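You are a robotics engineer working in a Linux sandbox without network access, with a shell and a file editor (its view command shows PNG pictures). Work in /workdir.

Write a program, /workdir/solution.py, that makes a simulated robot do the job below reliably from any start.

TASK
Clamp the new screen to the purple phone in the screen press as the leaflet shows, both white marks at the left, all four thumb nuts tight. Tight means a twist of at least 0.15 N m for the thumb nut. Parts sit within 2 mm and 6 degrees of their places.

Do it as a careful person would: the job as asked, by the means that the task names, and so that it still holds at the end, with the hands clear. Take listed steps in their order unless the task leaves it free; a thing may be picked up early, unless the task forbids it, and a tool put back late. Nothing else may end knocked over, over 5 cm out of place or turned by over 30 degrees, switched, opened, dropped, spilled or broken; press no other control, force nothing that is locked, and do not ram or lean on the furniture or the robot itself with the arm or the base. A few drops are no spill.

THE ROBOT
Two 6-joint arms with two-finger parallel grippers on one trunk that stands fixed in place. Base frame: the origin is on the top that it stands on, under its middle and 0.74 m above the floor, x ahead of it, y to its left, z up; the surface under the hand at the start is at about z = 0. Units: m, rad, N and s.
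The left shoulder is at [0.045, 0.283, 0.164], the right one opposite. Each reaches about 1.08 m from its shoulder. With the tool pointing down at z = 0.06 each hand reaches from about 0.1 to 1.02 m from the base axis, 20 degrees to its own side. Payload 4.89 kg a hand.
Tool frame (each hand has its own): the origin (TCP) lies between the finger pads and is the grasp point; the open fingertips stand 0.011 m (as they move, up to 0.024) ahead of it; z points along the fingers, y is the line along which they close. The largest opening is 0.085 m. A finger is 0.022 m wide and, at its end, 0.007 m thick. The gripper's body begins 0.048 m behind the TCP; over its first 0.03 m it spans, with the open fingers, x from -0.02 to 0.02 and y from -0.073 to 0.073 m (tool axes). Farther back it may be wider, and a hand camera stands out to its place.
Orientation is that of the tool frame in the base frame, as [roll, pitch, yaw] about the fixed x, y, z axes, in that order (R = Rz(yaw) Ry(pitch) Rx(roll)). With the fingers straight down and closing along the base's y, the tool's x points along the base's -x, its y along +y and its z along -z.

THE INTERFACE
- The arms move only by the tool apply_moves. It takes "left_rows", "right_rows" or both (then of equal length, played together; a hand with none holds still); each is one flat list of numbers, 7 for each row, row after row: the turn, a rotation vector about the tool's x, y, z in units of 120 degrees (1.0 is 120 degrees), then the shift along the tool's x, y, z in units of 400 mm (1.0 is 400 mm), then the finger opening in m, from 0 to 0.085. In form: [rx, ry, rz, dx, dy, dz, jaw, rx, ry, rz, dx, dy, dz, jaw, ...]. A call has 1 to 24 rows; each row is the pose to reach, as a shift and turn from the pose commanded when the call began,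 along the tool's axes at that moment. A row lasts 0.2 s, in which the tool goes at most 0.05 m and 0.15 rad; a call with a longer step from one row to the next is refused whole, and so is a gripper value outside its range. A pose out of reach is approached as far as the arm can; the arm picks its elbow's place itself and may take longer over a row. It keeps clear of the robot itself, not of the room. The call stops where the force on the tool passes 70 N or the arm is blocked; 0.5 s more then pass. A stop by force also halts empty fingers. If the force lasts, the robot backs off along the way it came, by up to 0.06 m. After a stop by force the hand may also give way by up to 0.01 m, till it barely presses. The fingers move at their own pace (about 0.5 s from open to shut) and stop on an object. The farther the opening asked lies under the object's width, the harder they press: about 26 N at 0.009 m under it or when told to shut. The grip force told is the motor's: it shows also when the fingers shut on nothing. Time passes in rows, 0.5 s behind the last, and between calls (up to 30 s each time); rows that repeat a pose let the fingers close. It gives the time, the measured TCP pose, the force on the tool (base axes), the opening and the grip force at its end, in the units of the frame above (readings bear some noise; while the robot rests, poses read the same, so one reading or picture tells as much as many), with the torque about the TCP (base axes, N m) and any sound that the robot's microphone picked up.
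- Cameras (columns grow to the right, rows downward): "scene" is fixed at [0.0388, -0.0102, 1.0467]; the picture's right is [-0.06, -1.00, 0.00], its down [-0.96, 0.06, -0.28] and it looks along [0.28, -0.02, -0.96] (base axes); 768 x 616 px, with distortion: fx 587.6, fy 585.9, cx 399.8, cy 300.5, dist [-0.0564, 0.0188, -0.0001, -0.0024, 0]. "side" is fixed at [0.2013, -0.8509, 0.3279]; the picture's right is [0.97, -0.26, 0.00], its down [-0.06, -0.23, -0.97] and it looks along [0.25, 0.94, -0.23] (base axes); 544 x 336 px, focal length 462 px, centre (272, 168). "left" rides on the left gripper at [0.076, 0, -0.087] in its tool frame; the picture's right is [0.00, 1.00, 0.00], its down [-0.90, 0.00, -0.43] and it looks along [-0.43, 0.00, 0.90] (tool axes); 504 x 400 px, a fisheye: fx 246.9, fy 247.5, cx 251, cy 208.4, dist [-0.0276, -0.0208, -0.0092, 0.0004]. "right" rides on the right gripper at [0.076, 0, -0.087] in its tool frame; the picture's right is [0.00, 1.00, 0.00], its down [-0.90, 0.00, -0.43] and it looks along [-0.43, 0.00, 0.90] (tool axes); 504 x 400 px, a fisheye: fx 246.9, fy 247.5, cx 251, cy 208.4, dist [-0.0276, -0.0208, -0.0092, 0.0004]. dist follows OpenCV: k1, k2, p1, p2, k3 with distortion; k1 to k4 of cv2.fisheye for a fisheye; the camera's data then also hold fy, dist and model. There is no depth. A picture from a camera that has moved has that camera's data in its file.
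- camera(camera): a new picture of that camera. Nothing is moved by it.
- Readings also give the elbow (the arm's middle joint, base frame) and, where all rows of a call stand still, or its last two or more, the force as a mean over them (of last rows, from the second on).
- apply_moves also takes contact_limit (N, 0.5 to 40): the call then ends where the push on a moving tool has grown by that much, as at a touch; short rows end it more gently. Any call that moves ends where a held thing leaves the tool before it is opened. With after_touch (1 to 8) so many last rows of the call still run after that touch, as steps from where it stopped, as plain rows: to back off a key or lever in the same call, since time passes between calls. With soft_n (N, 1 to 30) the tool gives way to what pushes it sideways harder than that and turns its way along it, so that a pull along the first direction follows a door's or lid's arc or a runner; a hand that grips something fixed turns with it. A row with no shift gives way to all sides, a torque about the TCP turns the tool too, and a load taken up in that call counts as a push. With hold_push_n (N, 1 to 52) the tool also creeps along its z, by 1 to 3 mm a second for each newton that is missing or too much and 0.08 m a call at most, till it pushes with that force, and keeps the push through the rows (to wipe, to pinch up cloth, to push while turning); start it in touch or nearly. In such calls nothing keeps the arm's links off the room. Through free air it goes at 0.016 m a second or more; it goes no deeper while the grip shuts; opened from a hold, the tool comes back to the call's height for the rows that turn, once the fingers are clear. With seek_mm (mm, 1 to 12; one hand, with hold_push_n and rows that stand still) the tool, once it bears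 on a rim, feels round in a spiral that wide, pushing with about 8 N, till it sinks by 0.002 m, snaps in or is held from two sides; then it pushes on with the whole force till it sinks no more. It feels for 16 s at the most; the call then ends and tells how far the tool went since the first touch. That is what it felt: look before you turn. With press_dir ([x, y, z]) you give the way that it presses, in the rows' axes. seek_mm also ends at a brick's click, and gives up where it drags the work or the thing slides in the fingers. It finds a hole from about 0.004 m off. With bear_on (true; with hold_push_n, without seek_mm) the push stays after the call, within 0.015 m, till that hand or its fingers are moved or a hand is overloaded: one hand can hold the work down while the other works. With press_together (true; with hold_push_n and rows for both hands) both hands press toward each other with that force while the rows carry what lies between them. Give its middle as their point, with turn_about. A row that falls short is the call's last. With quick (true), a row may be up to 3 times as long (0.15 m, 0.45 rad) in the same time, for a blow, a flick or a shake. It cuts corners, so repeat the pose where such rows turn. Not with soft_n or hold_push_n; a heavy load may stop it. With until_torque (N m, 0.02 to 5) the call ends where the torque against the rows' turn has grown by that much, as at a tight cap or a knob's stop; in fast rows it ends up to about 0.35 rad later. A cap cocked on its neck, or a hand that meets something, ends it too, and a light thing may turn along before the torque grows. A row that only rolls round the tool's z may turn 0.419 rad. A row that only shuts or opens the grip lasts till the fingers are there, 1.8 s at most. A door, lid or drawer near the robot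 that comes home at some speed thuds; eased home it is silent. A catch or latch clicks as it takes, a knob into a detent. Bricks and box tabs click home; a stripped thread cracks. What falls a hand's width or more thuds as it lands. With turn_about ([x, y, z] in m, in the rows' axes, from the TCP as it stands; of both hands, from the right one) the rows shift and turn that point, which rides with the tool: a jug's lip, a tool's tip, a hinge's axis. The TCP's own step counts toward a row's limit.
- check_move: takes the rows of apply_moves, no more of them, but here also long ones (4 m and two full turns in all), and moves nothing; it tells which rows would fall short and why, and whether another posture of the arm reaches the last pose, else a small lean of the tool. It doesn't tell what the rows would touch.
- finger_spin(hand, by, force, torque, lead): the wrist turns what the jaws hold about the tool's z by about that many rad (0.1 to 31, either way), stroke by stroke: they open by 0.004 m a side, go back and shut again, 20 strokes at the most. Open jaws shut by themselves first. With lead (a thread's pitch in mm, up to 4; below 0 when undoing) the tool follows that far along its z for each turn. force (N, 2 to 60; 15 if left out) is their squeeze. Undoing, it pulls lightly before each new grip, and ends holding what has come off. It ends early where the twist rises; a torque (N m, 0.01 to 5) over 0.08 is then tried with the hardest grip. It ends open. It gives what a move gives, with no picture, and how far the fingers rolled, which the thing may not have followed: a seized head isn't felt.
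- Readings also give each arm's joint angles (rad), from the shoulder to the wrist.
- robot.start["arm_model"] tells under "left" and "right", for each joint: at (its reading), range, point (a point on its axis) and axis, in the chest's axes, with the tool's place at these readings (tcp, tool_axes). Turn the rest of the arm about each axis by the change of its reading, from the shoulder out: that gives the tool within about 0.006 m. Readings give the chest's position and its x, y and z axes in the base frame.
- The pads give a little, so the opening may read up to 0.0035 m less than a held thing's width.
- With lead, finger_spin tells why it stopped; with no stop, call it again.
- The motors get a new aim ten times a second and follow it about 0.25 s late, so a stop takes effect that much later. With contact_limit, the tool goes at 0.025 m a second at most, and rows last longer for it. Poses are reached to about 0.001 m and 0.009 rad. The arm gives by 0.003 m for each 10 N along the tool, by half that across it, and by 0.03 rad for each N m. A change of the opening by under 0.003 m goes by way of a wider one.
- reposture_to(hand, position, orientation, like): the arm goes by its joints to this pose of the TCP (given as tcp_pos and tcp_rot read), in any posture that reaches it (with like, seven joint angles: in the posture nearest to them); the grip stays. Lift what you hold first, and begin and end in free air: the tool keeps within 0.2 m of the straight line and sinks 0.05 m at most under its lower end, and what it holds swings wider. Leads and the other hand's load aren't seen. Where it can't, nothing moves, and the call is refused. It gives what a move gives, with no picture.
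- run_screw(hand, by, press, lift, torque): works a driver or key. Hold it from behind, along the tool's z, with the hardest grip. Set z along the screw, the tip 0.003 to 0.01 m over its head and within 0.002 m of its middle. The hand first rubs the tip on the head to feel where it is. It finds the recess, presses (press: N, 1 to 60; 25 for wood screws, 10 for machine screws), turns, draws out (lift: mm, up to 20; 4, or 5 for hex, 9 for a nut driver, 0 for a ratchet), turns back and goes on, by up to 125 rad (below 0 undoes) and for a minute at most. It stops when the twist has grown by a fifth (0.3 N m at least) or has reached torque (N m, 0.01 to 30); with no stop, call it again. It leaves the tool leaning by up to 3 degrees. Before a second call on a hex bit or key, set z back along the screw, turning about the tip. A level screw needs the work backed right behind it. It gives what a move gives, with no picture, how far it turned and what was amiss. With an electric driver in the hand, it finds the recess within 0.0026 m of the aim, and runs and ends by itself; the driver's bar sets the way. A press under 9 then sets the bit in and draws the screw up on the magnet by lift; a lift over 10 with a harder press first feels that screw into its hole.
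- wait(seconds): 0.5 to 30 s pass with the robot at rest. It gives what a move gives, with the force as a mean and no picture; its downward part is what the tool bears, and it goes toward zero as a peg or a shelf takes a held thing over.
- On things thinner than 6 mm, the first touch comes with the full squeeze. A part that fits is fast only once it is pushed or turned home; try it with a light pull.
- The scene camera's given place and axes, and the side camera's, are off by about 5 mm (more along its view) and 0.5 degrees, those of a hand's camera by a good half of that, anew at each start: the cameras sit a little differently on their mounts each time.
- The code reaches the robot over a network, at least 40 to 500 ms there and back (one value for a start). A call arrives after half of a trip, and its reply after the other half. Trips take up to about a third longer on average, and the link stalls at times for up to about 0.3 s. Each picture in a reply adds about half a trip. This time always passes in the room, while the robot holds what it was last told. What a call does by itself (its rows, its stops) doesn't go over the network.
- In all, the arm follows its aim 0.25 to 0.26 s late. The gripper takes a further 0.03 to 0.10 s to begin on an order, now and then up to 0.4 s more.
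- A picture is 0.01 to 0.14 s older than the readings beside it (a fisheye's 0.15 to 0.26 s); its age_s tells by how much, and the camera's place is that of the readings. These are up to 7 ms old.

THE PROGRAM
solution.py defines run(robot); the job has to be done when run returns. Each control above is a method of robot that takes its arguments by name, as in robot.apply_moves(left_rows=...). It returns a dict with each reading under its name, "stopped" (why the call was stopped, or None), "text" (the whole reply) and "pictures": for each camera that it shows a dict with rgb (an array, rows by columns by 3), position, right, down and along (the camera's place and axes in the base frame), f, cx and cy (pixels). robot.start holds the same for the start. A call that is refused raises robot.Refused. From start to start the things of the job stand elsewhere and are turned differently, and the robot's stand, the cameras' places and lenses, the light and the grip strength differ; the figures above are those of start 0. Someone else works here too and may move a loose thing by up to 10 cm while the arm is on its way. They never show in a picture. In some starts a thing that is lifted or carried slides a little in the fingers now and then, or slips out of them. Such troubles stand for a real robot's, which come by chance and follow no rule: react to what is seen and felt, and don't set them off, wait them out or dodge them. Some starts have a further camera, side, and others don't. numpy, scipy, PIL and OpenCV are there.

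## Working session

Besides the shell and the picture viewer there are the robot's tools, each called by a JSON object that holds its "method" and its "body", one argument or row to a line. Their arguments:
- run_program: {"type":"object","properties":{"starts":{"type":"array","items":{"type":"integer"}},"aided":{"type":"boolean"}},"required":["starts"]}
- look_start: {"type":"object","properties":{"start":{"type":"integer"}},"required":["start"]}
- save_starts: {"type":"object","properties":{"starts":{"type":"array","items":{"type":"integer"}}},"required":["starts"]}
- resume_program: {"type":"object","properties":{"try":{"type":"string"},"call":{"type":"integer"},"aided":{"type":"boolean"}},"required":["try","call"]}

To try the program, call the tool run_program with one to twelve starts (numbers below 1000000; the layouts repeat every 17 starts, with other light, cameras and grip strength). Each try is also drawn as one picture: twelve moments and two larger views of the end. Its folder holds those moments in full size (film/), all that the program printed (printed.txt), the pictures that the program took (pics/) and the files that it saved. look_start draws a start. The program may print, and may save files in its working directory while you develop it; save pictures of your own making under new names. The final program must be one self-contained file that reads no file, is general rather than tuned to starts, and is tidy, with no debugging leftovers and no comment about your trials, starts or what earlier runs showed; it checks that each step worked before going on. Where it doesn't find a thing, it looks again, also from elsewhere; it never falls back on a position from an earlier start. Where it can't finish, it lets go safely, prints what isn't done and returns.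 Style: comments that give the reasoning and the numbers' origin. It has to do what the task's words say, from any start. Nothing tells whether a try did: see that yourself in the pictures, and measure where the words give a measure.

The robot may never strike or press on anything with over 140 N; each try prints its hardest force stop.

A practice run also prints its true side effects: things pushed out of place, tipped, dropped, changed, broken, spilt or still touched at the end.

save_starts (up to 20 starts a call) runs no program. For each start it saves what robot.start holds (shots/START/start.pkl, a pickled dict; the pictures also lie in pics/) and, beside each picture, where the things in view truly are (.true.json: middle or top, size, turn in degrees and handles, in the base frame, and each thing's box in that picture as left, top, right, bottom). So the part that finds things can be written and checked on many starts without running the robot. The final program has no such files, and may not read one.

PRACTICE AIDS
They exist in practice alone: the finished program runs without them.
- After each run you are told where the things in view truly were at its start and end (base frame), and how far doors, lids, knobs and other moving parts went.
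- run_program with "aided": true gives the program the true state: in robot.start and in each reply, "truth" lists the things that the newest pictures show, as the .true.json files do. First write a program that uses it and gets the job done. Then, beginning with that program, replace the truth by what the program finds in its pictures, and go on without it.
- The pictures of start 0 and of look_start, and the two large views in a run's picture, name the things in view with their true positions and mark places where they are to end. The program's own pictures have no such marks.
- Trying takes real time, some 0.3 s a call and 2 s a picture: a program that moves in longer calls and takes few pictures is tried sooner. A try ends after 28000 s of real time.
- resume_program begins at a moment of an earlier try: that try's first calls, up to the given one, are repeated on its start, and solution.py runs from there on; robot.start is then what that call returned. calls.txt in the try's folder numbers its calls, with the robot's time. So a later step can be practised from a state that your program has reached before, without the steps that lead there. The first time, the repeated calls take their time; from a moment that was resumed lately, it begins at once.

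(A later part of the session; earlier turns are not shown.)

```bash
cd /workdir && cat src/20_vision.py
```

```text
# --------------------------------------------------------------------------------------
# Pictures
# --------------------------------------------------------------------------------------
def ramp(value, low, high):
    return np.clip((value - low) / (high - low), 0, 1)


def corners(*values):
    """Every combination of the values given for each coordinate."""
    return np.array(list(itertools.product(*values)), float)


BALL_SKIN = corners(*[(-1, 0, 1)] * 3)
BALL_SKIN = 1.1 * BALL_SKIN / np.maximum(np.linalg.norm(BALL_SKIN, axis=1, keepdims=True), 1)


def finger_solids(opening):
    """Convex pieces, in the tool frame, that cover the gripper as its own camera sees it."""
    tip, half = tip_reach(opening), opening / 2
    pad = corners((-0.012, 0.012), (half - 0.0015, half + 0.009), (tip + 0.0015, tip - 0.040))
    outer = np.vstack([corners((-0.015, 0.015), (half + 0.002, half + 0.020), [tip - 0.026]),
                       corners((-0.020, 0.020), (half, half + 0.034), [tip - 0.046]),
                       corners((-0.020, 0.020), (0.030, 0.072), [-0.085])])
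    inner = np.vstack([corners((-0.021, 0.021), (half + 0.001, half + 0.016), [tip - 0.040]),
                       corners((-0.021, 0.021), (0.002, 0.025), [-0.080])])
    pieces = [piece * [1, side, 1] for piece in (pad, outer, inner) for side in (1, -1)]
    return pieces + [corners((-0.02, 0.034), (-0.04, 0.04), (-0.064, -0.09))]


class View:
    """A picture with its camera. A hand's camera is placed by the tool's pose and the arm's
    mount, so the view gains from a later calibration of that mount."""

    def __init__(self, picture, arm=None, tool=None):
        self.lens, self.arm, self.tool = picture, arm, tool
        self.rgb = np.asarray(picture['rgb'], np.float32)
        self.smooth = cv2.GaussianBlur(self.rgb, (0, 0), 0.7)
        self.given = Pose(picture['position'], np.array([picture[k] for k in ('right', 'down', 'along')]).T)
        self.hidden = np.zeros(self.rgb.shape[:2], np.uint8)
        if picture.get('model') == 'fisheye':
            # The picture is a disc; its black corners are the dark areas that reach the frame's.
            _, labels = cv2.connectedComponents((self.smooth.max(2) < 14).astype(np.uint8))
            rim = np.isin(labels, [k for k in labels[[0, 0, -1, -1], [0, -1, 0, -1]] if k])
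            rows, columns = np.indices(rim.shape)
            rim &= np.hypot(columns - picture['cx'], rows - picture['cy']) > 0.45 * rim.shape[1]
            self.hidden = cv2.dilate(rim.astype(np.uint8), np.ones((9, 9), np.uint8))
        self.tone = None

    @property
    def pose(self):
        return self.tool @ self.arm.mount if self.arm else self.given

    def pixels(self, local):
        """Pixels of points given in the camera's frame; far outside where out of sight."""
        lens = self.lens
        x, y, z = np.moveaxis(local, -1, 0)
        k = lens.get('dist', np.zeros(5))
        if lens.get('model') == 'fisheye':
            radius = np.hypot(x, y) + 1e-12
            angle = np.arctan2(radius, z)
            bent = angle * np.polyval([k[3], k[2], k[1], k[0], 1], np.minimum(angle, 1.25) ** 2)
            u, v = x * bent / radius, y * bent / radius
        else:
            x, y = x / np.maximum(z, 0.01), y / np.maximum(z, 0.01)
            square = np.minimum(x * x + y * y, 2.5)
            gain = np.polyval([k[4], k[1], k[0], 1], square)
            u = x * gain + np.clip(2 * k[2] * x * y + k[3] * (square + 2 * x * x), -0.1, 0.1)
            v = y * gain + np.clip(k[2] * (square + 2 * y * y) + 2 * k[3] * x * y, -0.1, 0.1)
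        return np.stack([lens['f'] * u + lens['cx'], lens.get('fy', lens['f']) * v + lens['cy']], -1)

    def project(self, points):
        return self.pixels(self.pose.into(points))

    def grain(self, point):
        """Metres that a pixel covers on the bench near this point."""
        spots = self.project(point + 0.001 * np.array([[0, 0, 0], [1, 0, 0], [0, 1, 0]]))
        return 0.001 / np.sqrt(abs(np.linalg.det(spots[1:] - spots[0])) + 1e-9)

    def lowered(self, pose, foot, height):
        """Where a part seen at `pose` is if its underside is really at the height `foot`."""
        eye = self.pose.p - UP * height
        return Pose(eye + (pose.p - eye) * (foot - eye[2]) / (pose.p[2] - eye[2]), pose.R)

    def shows(self, pixels, hidden=None):
        hidden = self.hidden if hidden is None else hidden
        limit = np.array(hidden.shape[::-1]) - 2
        safe = np.clip(pixels, 1, limit)
        spot = np.rint(safe).astype(int)
        return np.all(safe == pixels, -1) & (hidden[spot[..., 1], spot[..., 0]] == 0)

    def masked(self, solids, hidden=None):
        """The mask of hidden pixels with those behind these convex solids added."""
        hidden = (self.hidden if hidden is None else hidden).copy()
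        for solid in solids:
            local = self.pose.into(solid)
            if local[:, 2].max() > 0.02:
                if len(solid) < 20:                 # long edges bend in a fisheye
                    local = np.linspace(local[:, None], local[None], 5).reshape(-1, 3)
                outline = np.clip(self.pixels(local), -4000, 4000).astype(np.int32)
                cv2.fillConvexPoly(hidden, cv2.convexHull(outline), 1)
        return hidden

    def balance(self, beige=None):
        """Express colours as log ratios (red/green, blue/green, green) against the bench's
        beige, which takes out each camera's exposure and colour cast. Gives that beige; the
        one passed in serves where too little of the bench shows."""
        log = np.log(self.smooth + 8)
        tone = np.dstack([log[..., 0] - log[..., 1], log[..., 2] - log[..., 1], log[..., 1]])
        below = self.pose.p[:2] if self.arm else (0.3, 0.1)
        span = np.linspace(-0.3, 0.3, 70)
        spots = self.project(corners(np.clip(below[0] + span, 0.05, 0.5), below[1] + span, [0]))
        spots = np.rint(spots[self.shows(spots)]).astype(int)
        sample = tone[spots[:, 1], spots[:, 0]]
        warmth = sample[:, 0] - sample[:, 1]
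        sample = sample[(warmth > 0.08) & (warmth < 0.55) & (sample[:, 0] < 0.25)]
        if len(sample) > 50:
            beige = np.median(sample, 0)
        self.tone = tone - np.float32(np.median(tone, (0, 1)) if beige is None else beige)
        return beige

    def sample(self, points, hidden=None):
        """Colours at points (rows, columns, 3), and where they are in sight."""
        spots = self.project(points).astype(np.float32)
        seen = self.shows(spots, hidden)
        spots = np.clip(spots, -1, 5000)
        return cv2.remap(self.tone, spots[..., 0], spots[..., 1], cv2.INTER_LINEAR), seen

    def patch(self, frame, x, y, z):
        """Colours in sight on a rectangle given in a frame by its ranges of x and y."""
        tone, seen = self.sample(frame.out(corners(np.linspace(*x, 9), np.linspace(*y, 9), [z]))[None])
        return tone[seen]


COLOUR = {'pad': 'orange', 'bar': 'red', 'buffer': 'yellow', 'nut': 'dull'}


def colour_maps(tone):
    """How far each colour is that of a part. Against the bench, (red/green, blue/green) is
    (0.7, 0.1) on a bar, (0.53, -0.39) on the pad, (0.13, -0.9) on a buffer, (-0.29, 0.38) on
    a mat and (-0.06, 0.16) on anything grey, however bright."""
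    a, b, light = np.moveaxis(tone, -1, 0)
    blue = ramp(b - a, 0.42, 0.55) * ramp(light, -1.2, -0.9)
    dark = ramp(-light, 0.45, 0.85) * ramp(-a, -0.25, -0.12) * ramp(b, -0.25, -0.1) * (1 - blue)
    grey = np.maximum(ramp(b - a, 0.07, 0.15) * (1 - blue), dark)
    return {'red': ramp(a, 0.17, 0.33) * ramp(b, -0.22, -0.1), 'blue': blue, 'dark': dark, 'grey': grey,
            'orange': ramp(a, 0.25, 0.4) * ramp(-b, 0.1, 0.22),
            'yellow': ramp(-b, 0.15, 0.35) * ramp(-a, -0.4, -0.28),
            'dull': grey * ramp(-light, 0.05, 0.35)}


# --------------------------------------------------------------------------------------
# Finding parts: their shapes are matched to colour maps of the bench as seen from above
# --------------------------------------------------------------------------------------
def outside(x, y, kind):
    """Distance from a part's outline on the plan, negative within it."""
    length, width, _ = SIZE[kind]
    radius = width / 2 if kind in RINGS + ('bar',) else 0.006
    dx, dy = np.abs(x) - length / 2 + radius, np.abs(y) - width / 2 + radius
    return np.hypot(np.maximum(dx, 0), np.maximum(dy, 0)) + np.minimum(np.maximum(dx, dy), 0) - radius


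def pattern(kind, x, y):
    """Regions (colour, weight, where) whose weighted mean colours add up to 1 on the part."""
    if kind == 'mats':
        edge = outside(x, np.abs(y) - MAT_OFFSET, 'mat')
        return [('blue', 1, (edge < -0.001) & (edge > -0.009)), ('blue', -1, (edge > 0.002) & (edge < 0.012))]
    edge = outside(x, y, kind)
    if kind == 'press':
        nest = np.maximum(np.abs(x) - NEST_OUTER[0], np.abs(y) - NEST_OUTER[1])
        walls = (nest < 0) & (nest > -0.009) & (np.abs(x) > NEST_ARM_END)
        return [('dark', 0.7, walls), ('dark', -0.5, (edge < -0.003) & (nest > 0.005)),
                ('grey', 0.3, (edge < -0.003) & (nest > 0.003)), ('grey', -0.3, (edge > 0.008) & (edge < 0.016))]
    colour = COLOUR.get(kind, 'grey')
    if kind in RINGS:
        return [(colour, 1, (edge < -0.0005) & (np.hypot(x, y) > 0.004)),
                (colour, -1.5, (edge > 0.005) & (edge < 0.011))]
    return [(colour, 0.5, edge < -0.002), (colour, 0.5, (edge < -0.001) & (edge > -0.007)),
            (colour, -1, (edge > 0.002) & (edge < 0.009))]


def match(view, kind, xs, ys, foot, hidden=None, least=0.5):
    """(score, pose) of the places within the ranges xs, ys where a part that stands at the
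    height `foot` fits the view, best first. A half-hidden one scores less."""
    fine = xs[1] - xs[0] < 0.4
    step = (0.001 if fine else 0.002) if kind in RINGS else 0.003 if fine or kind == 'bar' else 0.004
    half = {'mats': 0.34, 'press': 0.125}.get(kind) or np.hypot(*SIZE[kind][:2]) / 2 + 0.012
    height = {'mats': 0.002, 'press': 0.023}.get(kind) or SIZE[kind][2] * 0.8
    gx, gy = np.arange(xs[0] - half, xs[1] + half, step), np.arange(ys[0] - half, ys[1] + half, step)
    grid = np.stack(np.meshgrid(gx, gy, [foot + height], indexing='ij'), -1)[:, :, 0]
    tone, seen = view.sample(grid, hidden)
    seen = seen.astype(np.float32)
    maps = colour_maps(tone)
    offsets = np.arange(-round(half / step), round(half / step) + 1) * step
    u, v = np.meshgrid(offsets, offsets, indexing='ij')
    yaws = {'mats': np.radians(np.arange(-9, 10, 3)), 'buffer': [0.0], 'nut': [0.0]}.get(
        kind, np.radians(np.arange(0, 180, 6 if fine else 7.5)))
    best, best_yaw = np.zeros_like(seen), np.zeros_like(seen)
    for yaw in yaws:
        score, sight = 0, 1
        for colour, weight, where in pattern(kind, u * np.cos(yaw) + v * np.sin(yaw),
                                             v * np.cos(yaw) - u * np.sin(yaw)):
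            kernel = (where / where.sum()).astype(np.float32)
            share, total = [cv2.filter2D(layer, -1, kernel, borderType=cv2.BORDER_CONSTANT)
                            for layer in (seen, maps[colour] * seen)]
            score = score + weight * total / np.maximum(share, 0.1)
            sight = np.minimum(sight, share)
        score = score * (0.5 + 0.5 * sight) * (sight > 0.3)
        best_yaw[score > best] = yaw
        best = np.maximum(best, score)
    best[(gx < xs[0]) | (gx > xs[1])] = 0
    best[:, (gy < ys[0]) | (gy > ys[1])] = 0
    found = []
    while best.max() > least and len(found) < 12:
        i, j = np.unravel_index(best.argmax(), best.shape)
        pose = Pose.flat(gx[i], gy[j], foot, best_yaw[i, j])
        found.append((float(best[i, j]), pose))
        if kind == 'mats':
            break
        local = pose.into(grid)
        best[outside(local[..., 0], local[..., 1], kind) < 0.4 * SIZE[kind][1]] = 0
    return found


def mark_contrast(view, pose, kind):
    """How much brighter than its surroundings the white mark is, taken at -x, for the pose
    as it is and turned end for end."""
    contrasts = []
    for frame in (pose, pose @ HALF_TURN):
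        top = SIZE[kind][2]
        mark = view.patch(frame, (-0.060, -0.053), (-0.006, 0.006), top)
        beside = view.patch(frame, (-0.049, -0.042), (-0.012, 0.012), top)
        enough = min(len(mark), len(beside)) > 20
        contrasts.append(np.percentile(mark[:, 2], 70) - np.median(beside[:, 2]) if enough else 0.0)
    return contrasts


def tell_slab(view, pose):
    """Which of the three grey slabs this is, and its pose with any white mark at -x. The
    phone has an orange plug opposite its mark; the screen is black unless it glares."""
    turned = pose @ HALF_TURN
    plugs = [view.patch(frame, (0.044, 0.055), (-0.007, 0.007), 0.006) for frame in (pose, turned)]
    warmth = [np.percentile(p[:, 0] - p[:, 1], 70) if len(p) > 20 else 0.0 for p in plugs]
    if max(warmth) > 0.2:
        return 'phone', pose if warmth[0] > warmth[1] else turned
    marks = mark_contrast(view, pose, 'screen')
    core = view.patch(pose, (-0.028, 0.028), (-0.015, 0.015), 0.004)
    flanks = np.vstack([view.patch(frame, (0.039, 0.050), (-0.02, 0.02), 0.004) for frame in (pose, turned)])
    if min(len(core), len(flanks)) < 20:
        return 'plate', pose
    core, flanks = np.median(core[:, 2]), np.median(flanks[:, 2])
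    if flanks > -0.6 and flanks - core > 0.5 and max(marks) < 0.6:
        return 'phone', pose if marks[0] > marks[1] else turned
    if max(marks) > 0.4 or min(core, flanks) < -0.9:
        return 'screen', pose if marks[0] > marks[1] else turned
    return 'plate', pose


def label_contrast(view, press):
    """Print on the press's edge at -y less that on its edge at +y: the lettering makes the
    brightness along its line vary where bare metal's doesn't."""
    busy = []
    for side in (-1, 1):
        line = press.out(corners(np.linspace(-0.022, 0.022, 60), side * np.array([0.054, 0.055, 0.056]), [0.014]))
        beside = line + press.R[:, 1] * side * -0.006
        (on, seen), (off, seen_too) = view.sample(line[None]), view.sample(beside[None])
        if (seen & seen_too).mean() < 0.7:
            return 0.0
        busy.append(np.median((off - on)[seen & seen_too][:, 2]))
    return busy[0] - busy[1]


def find_leaflet(views, bench):
    """The leaflet's foot: the pose at which the sheet's lower and side edges best divide pale
    paper from the bench. It stands somewhere behind the mats."""
    slope = np.array([LEAFLET_DEPTH, 0, LEAFLET_TOP]) / np.hypot(LEAFLET_DEPTH, LEAFLET_TOP)
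    along = np.outer(np.linspace(-0.19, 0.19, 16), [0, 1, 0])
    rise = np.outer(np.linspace(0.02, 0.12, 5), slope)
    paper = np.vstack([along + 0.014 * slope] + [rise + [0, s * (LEAFLET_HALF - 0.007), 0] for s in (1, -1)])
    bare = np.vstack([along - [0.010, 0, 0]] + [rise + [0, s * (LEAFLET_HALF + 0.007), 0] for s in (1, -1)])
    best = np.array([bench.p[0] + 0.2, bench.p[1], 0.0])
    for spans, counts in (((0.09, 0.15, 0.35), (19, 31, 15)), ((0.012, 0.016, 0.05), (9, 9, 9))):
        trials = best + corners(*[np.linspace(-s, s, n) for s, n in zip(spans, counts)])
        cos, sin = np.cos(trials[:, 2:]), np.sin(trials[:, 2:])
        total, count = 0, 0
        for view in views:
            pale, seen = [], True
            for points in (paper, bare):
                x, y, z = points.T
                tone, shown = view.sample(np.stack([trials[:, :1] + cos * x - sin * y,
                                                    trials[:, 1:2] + sin * x + cos * y, z + 0 * cos], -1))
                pale.append(np.clip(tone[..., 1] - tone[..., 0], -0.05, 0.15) + 0.3 * np.clip(tone[..., 2], -0.4, 0.3))
                seen = seen & shown
            total = total + (np.clip(pale[0] - pale[1], -0.1, 0.2) * seen).sum(1)
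            count = count + seen.sum(1)
        score = total / np.maximum(count, 0.7 * np.max(count) + 1)
        best = trials[score.argmax()]
    return Pose.flat(best[0], best[1], 0, best[2]) if score.max() > 0.07 else None


# --------------------------------------------------------------------------------------
# Measuring parts: their edges are fitted to the picture's, to a fraction of a pixel
# --------------------------------------------------------------------------------------
# Mixes of red, green, blue and log(blue/green) that rise on leaving a region of that colour.
# The last holds in the fingers' shadow too. ANY takes a change of whatever kind, for surfaces
# that mirror the light.
DARK, BRIGHT, ANY = (0.33, 0.33, 0.33, 0), (-0.33, -0.33, -0.33, 0), (0, 0, 0, 0)
RED, ORANGE, BLUE, YELLOW = (-0.8, 0.8, 0, 0), (-0.7, 0, 0.7, 0), (0.7, 0, -0.7, 0), (0, 0, 0, 60)


def side(start, end, count):
    """Points and outward normals along a side of an outline that runs anticlockwise."""
    dx, dy = np.subtract(end, start) / np.linalg.norm(np.subtract(end, start))
    return np.c_[np.linspace(start, end, count), np.tile([dy, -dx], (count, 1))]


def rectangle(length, width, trim, spacing, x=0.0):
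    a, b = length / 2, width / 2
    long = side((trim - a, -b), (a - trim, -b), max(2, round(length / spacing / 1.5)))
    short = side((a, trim - b), (a, b - trim), max(2, round(width / spacing)))
    return np.vstack([long, short, -long, -short]) + [x, 0, 0, 0]


def circle(radius, count, x=0.0, span=(0, 2 * np.pi)):
    angles = np.linspace(*span, count, endpoint=False)
    normals = np.c_[np.cos(angles), np.sin(angles)]
    return np.c_[normals * radius + [x, 0], normals]


def outline(kind, count):
    """About that many points (x, y, normal x, normal y) round a part's rim."""
    length, width, _ = SIZE[kind]
    if kind in RINGS:
        return circle(RADIUS[kind], count)
    if kind == 'bar':
        flank, cap = side((-0.036, -0.009), (0.036, -0.009), count // 4 + 1), circle(0.010, count // 4 - 1, 0.046, (-1.6, 1.85))
        return np.vstack([flank, cap, -flank, -cap])
    return rectangle(length, width, 0.008, 0.29 / count)


def edges_of(kind, eye):
    """Rows (x, y, z, normal x, normal y, colour mix) of the edges that show from `eye`, all
    in the part's frame."""
    def edge(rim, top, mix, foot=None):
        # Where a wall faces the camera, its outline against the background is its far end.
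        facing = ((eye[:2] - rim[:, :2]) * rim[:, 2:]).sum(1) > 0
        z = np.where(facing == (eye[2] > top), top if foot is None else foot, top)
        return np.c_[rim[:, :2], z, rim[:, 2:], np.tile(mix, (len(z), 1))]

    if kind in ('press', 'filled press'):
        (xi, yi), (xo, yo), end = NEST_INNER, NEST_OUTER, NEST_ARM_END
        half = [side((xo, 0.002), (xo, yo - 0.004), 11), side((xo - 0.004, yo), (end + 0.003, yo), 8),
                side((end, yo - 0.002), (end, yi + 0.004), 2)]
        if kind == 'press':
            half += [side((xi, yi - 0.008), (xi, 0.002), 8), side((end + 0.003, yi), (xi - 0.007, yi), 4)]
        walls = np.vstack([np.vstack(half) * [sx, sy, sx, sy] for sx in (1, -1) for sy in (1, -1)])
        base = edge(rectangle(0.176, 0.124, 0.012, 0.007), 0.0133, ANY, 0)
        # The walls' upper edges are bevelled by 2 mm.
        return np.vstack([edge(walls, NEST_TOP - 0.002, DARK, 0.014), base[base[:, 2] > 0]])
    if kind == 'mats':
        rim = rectangle(*SIZE['mat'][:2], 0.012, 0.008)
        return edge(np.vstack([rim + [0, y, 0, 0] for y in (-MAT_OFFSET, MAT_OFFSET)]), SIZE['mat'][2], BLUE, 0)
    if kind == 'screen mark':
        return edge(rectangle(0.0045, 0.018, 0.002, 0.002, -0.0572), SIZE['screen'][2], BRIGHT)
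    if kind.startswith('fallen'):
        # Any way up and on any ground: the nearer face's rim, and the other's where a wall shows.
        kind = kind.split()[1]
        rim, faces = outline(kind, 40 if kind == 'buffer' else 60), [0, SIZE[kind][2]]
        rim[:, :2] += 0.0003 * rim[:, 2:] * (kind == 'buffer')
        wall = ((eye[:2] - rim[:, :2]) * rim[:, 2:]).sum(1) > 0.2 * np.linalg.norm(eye)
        near, far = sorted(faces, key=lambda z: abs(eye[2] - z))
        return np.vstack([edge(rim, near, ANY), edge(rim[wall], far, ANY)])
    length, width, top = SIZE[kind]
    if kind == 'phone':                             # battery, mark and plug are flat prints
        return np.vstack([edge(rectangle(0.0716, 0.0415, 0.003, 0.003, 0.002), top, DARK),
                          edge(rectangle(0.005, 0.018, 0.002, 0.004, -0.056), top, BRIGHT),
                          edge(rectangle(0.012, 0.018, 0.003, 0.004, 0.0495), top, ORANGE)])
    if kind in SLABS:                               # the plate's walls mirror the bench, so don't show
        return edge(outline(kind, 83), top - 0.0003, ORANGE if kind == 'pad' else ANY,
                    None if kind == 'plate' else 0.0003)
    if kind == 'bar':
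        return edge(outline(kind, 60), top, RED, 0)
    if kind == 'buffer':
        return edge(outline(kind, 48), top, YELLOW, 0.0005)
    hub = circle(HUB_RADIUS, 32)
    hub = hub[(hub[:, 2:] @ eye[:2] > max(eye[2], 0))]      # where the wheel doesn't hide it
    hole = [edge(circle(0.0033, 16), top * (eye[2] > 0), DARK)] * int(abs(eye[2]) > 0.4 * np.hypot(*eye[:2]))
    return np.vstack([edge(outline(kind, 48), top, DARK, NUT_HUB), edge(hub, 0, ANY), *hole])


def edge_offsets(view, local, rows, hidden, reach):
    """For edge rows of a part at `local` (its pose in the camera's frame): their pixels, their
    outward directions, how far outward the picture's edges lie (NaN: none), and which show."""
    points, normals = rows[:, :3], np.c_[rows[:, 3:5], np.zeros(len(rows))]
    spots, ahead, beyond = [view.pixels(local.out(points + 0.001 * d)) for d in (0, np.cross(UP, normals), normals)]
    across = (ahead - spots)[:, ::-1] * [1, -1]
    across *= (np.sign(((beyond - spots) * across).sum(1)) / (np.linalg.norm(across, axis=1) + 1e-9))[:, None]
    steps = np.arange(-reach - 1, reach + 1.01, 0.25)
    line = spots[:, None] + steps[:, None] * across[:, None]
    profile = np.stack([map_coordinates(layer, (line[..., 1], line[..., 0]), order=1, mode='nearest')
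                        for layer in (*np.moveaxis(view.smooth, -1, 0), view.tone[..., 1])], -1)
    change, steps, line = profile[:, 6:] - profile[:, :-6], steps[3:-3], line[:, 3:-3]
    mix = rows[:, None, 5:]
    strength = np.where(mix.any(-1), (change * mix).sum(-1), np.linalg.norm(change, axis=-1) * 0.58)
    # Only peaks count, and of two the nearer unless the other is much stronger.
    peaks = np.zeros_like(strength)
    inner = strength[:, 1:-1]
    peaks[:, 1:-1] = inner * ((inner >= strength[:, :-2]) & (inner > strength[:, 2:]))
    peaks *= view.shows(line, hidden)
    k = np.clip((peaks * np.exp(-0.8 * (steps / reach) ** 2)).argmax(1), 1, len(steps) - 2)
    n = np.arange(len(k))
    before, at, after = strength[n, k - 1], peaks[n, k], strength[n, k + 1]
    offsets = steps[k] + 0.125 * (before - after) / np.minimum(before - 2 * at + after, -1e-6)
    shown = view.shows(spots, hidden)
    return spots, across, np.where(shown & (at > 5), offsets, np.nan), shown


def fit_edges(kind, views, place, spread, hidden, reaches):
    """Robust least squares for numbers x with the prior 0 +- spread, where place(view, x) is
    the part's pose in that view's camera frame. Gives x, and the share of the edges in sight
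    that agree within a pixel."""
    spread = np.asarray(spread, float)
    x = np.zeros(len(spread))
    for reach in reaches:
        slopes, misses, in_sight = [], [], 0
        for view in views:
            local = place(view, x)
            rows = edges_of(kind, local.inverse().p)
            spots, across, offsets, shown = edge_offsets(view, local, rows, hidden, reach)
            moves = [((view.pixels(place(view, x + d).out(rows[:, :3])) - spots) * across).sum(1) / 1e-5
                     for d in 1e-5 * np.eye(len(x))]
            found = np.isfinite(offsets)
            slopes.append(np.array(moves).T[found])
            misses.append(offsets[found])
            in_sight += shown.sum()
        slopes, misses = np.vstack(slopes), np.concatenate(misses)
        if len(misses) < 8:
            return x, 0.0
        change = np.zeros(len(x))
        for scale in np.geomspace(reach, max(0.5, reach / 5), 6):
            weights = 1 / (1 + ((misses - slopes @ change) / scale) ** 2) ** 2
            normal = (slopes.T * weights) @ slopes + np.diag(spread ** -2)
            change = np.linalg.solve(normal, (slopes.T * weights) @ misses - x / spread ** 2)
        x = x + change
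    return x, (np.abs(misses - slopes @ change) < 1).sum() / in_sight


LYING = (0.01, 0.01, 1e-5, 1e-5, 1e-5, 0.2)         # free to shift and turn on the plan only


def measure(views, kind, guess, spread=LYING, hidden=None, reaches=(8, 5, 3, 2, 2)):
    """A part's pose near a guess, and the share of its edges that agree."""
    starts = {view: view.pose.inverse() @ guess for view in views}
    x, share = fit_edges(kind, views, lambda view, x: starts[view].nudged(x), spread, hidden, reaches)
    return guess.nudged(x), share


def calibrate(arm, views, press):
    """Correct the mount of an arm's camera, which is off by some 3 mm and 0.3 degrees, so that
    views from different sides agree on the press. Gives the press's pose and the edges' share."""
    def place(view, x):
        return (view.tool @ arm.mount.nudged(x[6:])).inverse() @ press.nudged(x[:6])

    x, share = fit_edges('press', views, place, LYING + (0.004,) * 3 + (0.008,) * 3, None, (14, 10, 6, 4, 3, 2, 2))
    if share > 0.5:
        arm.mount = arm.mount.nudged(x[6:])
    return press.nudged(x[:6]), share
```

```bash
cd /workdir && cat src/22_fallen.py src/25_bench.py
```

```text
# --------------------------------------------------------------------------------------
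# Finding a part that has fallen, and may lie on anything and any way up
# --------------------------------------------------------------------------------------
def likeness(view, kind):
    """Per pixel, how far it may belong to such a part. Bare metal mirrors the room, so it is
    known only by having no strong colour; a screen is black but for its glare."""
    maps = colour_maps(view.tone)
    if kind in COLOUR:
        return maps[COLOUR[kind]]
    plain = 1 - np.max([maps[name] for name in ('red', 'orange', 'yellow', 'blue')], 0)
    if kind == 'screen':
        return plain * np.maximum(ramp(-view.tone[..., 2], 0.6, 1.0), 0.4 * maps['grey'])
    return plain * (1 - maps['dark'] * (kind == 'plate'))


def silhouette_fit(kind, view, like, smooth, centres, axes, margin):
    """For trial poses (middles and axes), how well the part's colour fills its silhouette and
    changes across that, judged `margin` to either side. 1 is a perfect fit."""
    length, width, height = SIZE[kind]
    camera, rim = view.pose, outline(kind, 16 if kind in RINGS else 28)

    def pixels(local):
        spots = view.pixels(camera.into(local @ axes.transpose(0, 2, 1) + centres[:, None]))
        whole = np.clip(np.rint(spots), 0, np.array(like.shape[::-1]) - 1).astype(int)
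        return (whole[..., 1], whole[..., 0]), view.shows(spots)

    # The silhouette runs through that corner of the rim's cross-section which lies farthest
    # in the direction (out, up) that is square to the line of sight.
    section = [(0, NUT_HUB), (0, height), (width / 2 - HUB_RADIUS, 0)] if kind == 'nut' else [(0, 0), (0, height)]
    inset, level = np.subtract(section, (0, height / 2)).T
    eye = np.einsum('nij,ni->nj', axes, camera.p - centres)
    up = ((rim[:, :2] * rim[:, 2:]).sum(1) - eye[:, :2] @ rim[:, 2:].T) * np.sign(eye[:, 2:])
    out, up = [part / np.hypot(eye[:, 2:], up) for part in (np.abs(eye[:, 2:]), up)]
    k = (up[..., None] * level - out[..., None] * inset).argmax(-1)
    (inner, seen), (outer, seen_too) = [
        pixels(np.dstack([rim[:, :2] + (d * out - inset[k])[..., None] * rim[:, 2:], level[k] + d * up]))
        for d in (-margin, margin)]
    change = 1 - np.exp(-np.linalg.norm((view.tone[inner] - view.tone[outer]) * [2, 2, 1], axis=-1) / 0.3)
    body, shown = pixels(corners(np.linspace(-0.35, 0.35, 3 if kind in RINGS else 7) * length,
                                 np.array([-0.25, 0, 0.25]) * width, [0]))
    fill = like[body] * (smooth[body] if kind == 'plate' else 1)
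    if kind == 'phone':                             # its battery is darker than its ends
        light = view.tone[body][..., 2].reshape(-1, 7, 3)
        fill *= ramp(np.median(light[:, [0, -1]], (1, 2)) - light[:, 2:5].mean((1, 2)), -0.3, 0.4)[:, None]
    # What is out of sight counts as a middling fit.
    return np.where(seen & seen_too, like[inner] * change, 0.4).mean(1) * np.where(shown, fill, 0.7).mean(1)


def search(kind, views, centre, radius):
    """(fit, pose) of the distinct rough poses within `radius` of a spot that suit the views, best
    first. Random trials are bred: the best of each neighbourhood gets ever nearer offspring."""
    random = np.random.default_rng(0)
    length, width, height = SIZE[kind]
    likes = [likeness(view, kind) for view in views]
    smooth = [1 - ramp(cv2.morphologyEx(view.tone[..., 2], cv2.MORPH_GRADIENT, np.ones((7, 7))), 0.1, 0.3)
              for view in views]
    # The first trials lie where all views show the part's colour.
    centres = random.uniform([-radius, -radius, 0.002], [radius, radius, 0.055], (150000, 3)) + centre * [1, 1, 0]
    odds = 1e-9 + np.prod([np.where(view.shows(spots), map_coordinates(cv2.blur(like, (9, 9)), spots.T[::-1], order=0), 0.3)
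                           for view, like in zip(views, likes) for spots in [view.project(centres)]], 0)
    count = 12000 if kind in SLABS else 5000
    centres = centres[random.choice(len(centres), count, p=odds / odds.sum())]
    tilts = (0.2, 0.15, 0) if kind in SLABS else (1.5, 0.2, 0) if kind == 'bar' else (1.5, 1.5, 0)
    axes = (Rotation.from_rotvec(np.outer(random.uniform(0, 2 * np.pi, count), UP))
            * Rotation.from_rotvec(random.normal(0, tilts, (count, 3))))
    for margin in np.geomspace(0.008 if kind in SLABS else 0.004, 0.0012, 16):
        fits = np.mean([silhouette_fit(kind, *maps, centres, axes.as_matrix(), margin)
                        for maps in zip(views, likes, smooth)], 0)
        order = np.argsort(-fits)
        _, first = np.unique(np.floor(centres[order, :2] / (0.4 * width)), axis=0, return_index=True)
        best = order[np.sort(first)[:40]]
        found = [(fits[k], Pose(centres[k], axes[k].as_matrix())) for k in best]
        parents = np.repeat(best, 30)
        steps = margin * random.uniform(0.1, 0.9, (len(parents), 1)) * random.normal(size=(len(parents), 6))
        steps[::30] = 0
        centres = centres[parents] + steps[:, :3]
        axes = axes[parents] * Rotation.from_rotvec(3 * steps[:, 3:] / [width, length, length])
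    return [(fit, pose @ Pose([0, 0, -height / 2])) for k, (fit, pose) in enumerate(found)
            if all(pose.apart(other) > 0.5 * width for _, other in found[:k])]


def guesses(kind, rough, ground):
    """(pose, spread, steady) for the ways in which a part found at a rough pose may lie:
    propped on something, or steady on the ground on a face or on its edge."""
    _, width, height = SIZE[kind]
    centre, half = middle(kind, rough).p, Pose([0, 0, -height / 2])
    lying, standing = [Pose.flat(*centre[:2], ground + size / 2, rough.yaw) for size in (height, width)]
    if kind in RINGS:
        yield rough, (0.003, 0.003, 0.003, 0.3, 0.3, 1e-5), False
        for roll in (0, np.pi)[:1 + (kind == 'nut')]:
            yield lying @ rolled(roll) @ half, (0.003, 0.003, 0.0002, 1e-5, 1e-5, 1e-5), True
        for yaw in np.arange(8 if kind == 'nut' else 4) * np.pi / 4:
            yield standing @ Pose.flat(0, 0, 0, yaw) @ rolled(np.pi / 2) @ half, (0.003, 0.0002, 0.003, 1e-5, 0.3, 1e-5), True
        return
    yield lying @ half, (0.004, 0.004, 0.0003, 1e-5, 1e-5, 0.05), True
    if kind in SLABS:
        yield rough, (0.004, 0.004, 0.004, 0.15, 0.1, 0.05), False
        return
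    yield standing @ rolled(np.pi / 2) @ half, (0.004, 0.0005, 0.004, 1e-5, 0.05, 1e-5), True
    pitched = Pose.flat(*centre, rough.yaw) @ Pose([0, 0, 0], turn([0, -np.arcsin(rough.R[2, 0]), 0]))
    for roll in np.arange(-1, 3) * np.pi / 4:
        yield pitched @ rolled(roll) @ half, (0.004, 0.004, 0.004, 0.1, 0.05, 0.05), False


def pin_down(kind, views, rough, ground):
    """(pose, share, steady) of the guess whose edges suit all the views best. A steady one has
    fewer numbers to fit, for which it is allowed a tenth of the share."""
    def best(model, ways, reaches):
        return max(((*measure(views, model, guess @ way, spread, reaches=reaches), steady)
                    for guess, spread, steady in guesses(kind, rough, ground) for way in ways),
                   key=lambda fit: fit[1] + 0.1 * fit[2])

    same = Pose([0, 0, 0])
    pose, share, steady = best(kind, [same, HALF_TURN], (10, 6, 4, 3, 2)) if kind == 'phone' else (rough, 0, False)
    if share < 0.6:                                 # a phone's print is surer than its double rim
        pose, share, steady = best('fallen ' * (kind in ('phone', 'bar', 'buffer')) + kind, [same], (6, 4, 3, 2))
    return pose, share, steady and share > 0.55


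def flipped(kind, pose):
    """The pose of a part turned over where it lies."""
    return middle(kind, pose) @ rolled(np.pi) @ Pose([0, 0, -SIZE[kind][2] / 2])


def marked_way(kind, views, pose):
    """A phone's or screen's pose with its white mark at -x, and the share of its print's edges
    that agree. Glare can pass for the mark by its brightness, but not by its four edges. The
    mark or a shadow can pass for the screen's end, so that is sought from 4 mm off too."""
    ways = [pose, pose @ HALF_TURN]
    if kind == 'phone':
        return max((measure(views, kind, way) for way in ways), key=lambda fit: fit[1])
    rims = [measure(views, kind, way @ Pose([x, 0, 0]), (0.002, 0.002, 1e-5, 1e-5, 1e-5, 0.01), reaches=(4, 3, 2))
            for way in ways for x in (0, -0.004, 0.004)]
    marks = [measure(views, 'screen mark', rim, (0.001, 0.001) + (1e-5,) * 4, reaches=(4, 3, 2))[1] for rim, _ in rims]
    best = np.argmax(np.add(marks, [share for _, share in rims]))
    return rims[best][0], marks[best]


# --------------------------------------------------------------------------------------
# What is known of the bench
# --------------------------------------------------------------------------------------
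class Trouble(Exception):
    """A step didn't work; the message says what was seen or felt."""


class Impasse(Trouble):
    """An arm can't get where it is sent."""


class Box:
    """A block given by its ranges of x, y and z in a frame."""

    def __init__(self, frame, xs, ys, zs):
        self.corners = frame.out(corners(xs, ys, zs))
        self.centre = Pose(self.corners.mean(0), frame.R)
        self.half = np.ptp([xs, ys, zs], axis=1) / 2
        self.top = self.corners[:, 2].max()

    @staticmethod
    def standing(frame, size):
        return Box(frame, (-size[0] / 2, size[0] / 2), (-size[1] / 2, size[1] / 2), (0, size[2]))

    def distance(self, points):
        over = np.abs(self.centre.into(points)) - self.half
        return np.linalg.norm(np.maximum(over, 0), axis=-1) + np.minimum(over.max(-1), 0)


class Part:
    def __init__(self, kind, pose, score=0.0, grain=np.inf):
        self.kind, self.pose, self.score = kind, pose, score
        self.grain = grain                          # metres a pixel in the view that showed it
        self.examined = False                       # just seen from several sides
        self.askew = False                          # propped up, on its edge or upside down
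        self.seen = None                            # where it showed in the press, once let go

    @property
    def box(self):
        return Box.standing(self.pose, SIZE[self.kind])


class Bench:
    def __init__(self, frame, leaflet):
        # An unseen leaflet is given all the room behind the mats that it might take.
        half = LEAFLET_HALF if leaflet else 0.31
        sheet = (leaflet or frame.moved([0.18, 0, 0])) @ Pose([0, 0, 0], turn([0, np.arctan2(LEAFLET_DEPTH, LEAFLET_TOP), 0]))
        self.leaflet = Box(sheet, (0, 0.12), (-half, half), (0, np.hypot(LEAFLET_DEPTH, LEAFLET_TOP)))
        self.press = None
        self.loose = []                             # parts, in the base frame
        self.fitted = []                            # parts, in the press's frame
        self.place(frame)

    def place(self, frame):
        """Set the middle between the mats, and with it all that keeps its place by them."""
        self.frame = frame
        self.furniture = [Box(frame, xs, ys, (0, height)) for xs, ys, height in FURNITURE.values()] + [self.leaflet]
        self.risers = frame.p + corners((-RISER_OFFSET, RISER_OFFSET), (-MAT_OFFSET, MAT_OFFSET), [0])
        self.mats = ([Box.standing(frame.moved([0, y, 0]), SIZE['mat']) for y in (-MAT_OFFSET, MAT_OFFSET)]
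                     + [Box.standing(Pose(spot), RISER) for spot in self.risers])

    def missing(self, kind):
        return COUNT[kind] - sum(part.kind == kind for part in self.fitted)

    def seats(self, kind):
        """The free places for a part of this kind, in the press's frame."""
        spots = STUDS if kind in RINGS else [(x, 0) for x, _ in STUDS[::2]] if kind == 'bar' else [(0, 0)]
        if kind == 'screen':                        # the recess of the phone as that lies
            spots = [self.fitted[0].pose.p[:2]]
        seats = [Pose.flat(x, y, SEAT[kind], np.pi / 2 * (kind == 'bar')) for x, y in spots]
        return [seat for seat in seats if all(part.kind != kind or part.pose.apart(seat) > 0.02 for part in self.fitted)]

    def press_boxes(self, studs=True):
        if self.press is None:
            return []
        (xo, yo), press = NEST_OUTER, self.press
        return ([Box.standing(press, SIZE['press'])]
                + [Box(press, (s * NEST_ARM_END, s * xo), (-yo, yo), (0, NEST_TOP)) for s in (1, -1)]
                + [Box.standing(press @ Pose.flat(x, y), (0.006, 0.006, STUD_TOP)) for x, y in STUDS if studs]
                + [Part(part.kind, press @ part.pose).box for part in self.fitted])

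    def low_things(self, but=None):
        return self.mats + self.press_boxes() + [part.box for part in self.loose if part is not but]

    def ground(self, point):
        """The height that a small part would lie on at this place."""
        under = [box.top for box in self.mats + self.press_boxes() if box.half[:2].min() > 0.02
                 and box.distance(np.r_[point[:2], box.centre.p[2]]) < 0]
        return max(under, default=0.0)

    def straddles(self, part):
        """Whether a small part may be tilted by a mat's edge under it."""
        rim = part.pose.out(outline(part.kind, 24)[:, :3] * [1, 1, 0])
        return part.kind not in SLABS and len({self.ground(point) for point in rim}) > 1

    def region(self, centre=None, radius=np.inf):
        """Ranges of x and y: the worktop, or its share round a centre."""
        centre = self.frame.p if centre is None else centre
        return [(max(low + origin, at - radius), min(high + origin, at + radius))
                for (low, high), origin, at in zip(WORKTOP, self.frame.p, centre)]

    def clutter_mask(self, view):
        return view.masked([box.corners for box in self.furniture[2:] if box.distance(view.pose.p) > 0.05])

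    def spot_press(self, view, centre=None, radius=np.inf, hidden=None):
        """(score, pose) of the press in this view, either way round, or None."""
        found = match(view, 'press', *self.region(centre, radius), 0.0, hidden, least=0.4)
        return found[0] if found else None

    def notice(self, view, centre=None, radius=np.inf):
        """Bring the list of loose parts up to date with a view. Where it shows the bench at
        least about as finely as earlier views did, its word counts."""
        xs, ys = self.region(centre, radius)
        if xs[0] >= xs[1] or ys[0] >= ys[1]:
            return
        hidden = self.clutter_mask(view)
        # The nest's black corners would pass for nuts, and fitted parts for loose ones.
        without_press = view.masked([box.corners for box in self.press_boxes()[1:]], hidden)
        grey = any(self.missing(kind) for kind in ('phone', 'screen', 'plate'))
        seen = []
        for kind in ['plate'] * grey + [kind for kind in ('pad', 'bar') + RINGS if self.missing(kind)]:
            for score, pose in match(view, kind, xs, ys, RISER[2] * (kind in SLABS), without_press):
                pose = view.lowered(pose, self.ground(pose.p), SIZE[kind][2])
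                name, pose = tell_slab(view, pose) if kind == 'plate' else (kind, pose)
                # Bare metal between the nest's corners looks a little like a grey slab.
                doubtful = kind == 'plate' and score < 0.72 and pose.apart(self.press) < 0.07
                if self.missing(name) and not doubtful:
                    seen.append(Part(name, pose, score, view.grain(pose.p)))
        for part in list(self.loose):
            x, y, _ = part.pose.p
            in_sight = view.shows(view.project(part.box.corners), without_press).mean() > 0.8
            renewed = any(new.pose.apart(part.pose) < 0.02 for new in seen)
            if (xs[0] < x < xs[1] and ys[0] < y < ys[1] and (in_sight or renewed)
                    and view.grain(part.pose.p) < max(1.3 * part.grain, 0.0013)):
                self.loose.remove(part)
        self.loose += [new for new in seen if all(new.pose.apart(old.pose) > 0.02 for old in self.loose)]
        # What is printed on a slab looks a little like a small part.
        slabs = [part for part in self.loose if part.kind in SLABS]
        self.loose = [part for part in self.loose if part.kind in SLABS or part.score > 0.75 or all(
            outside(*slab.pose.into(part.pose.p)[:2], slab.kind) > 0.003 for slab in slabs)]
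```

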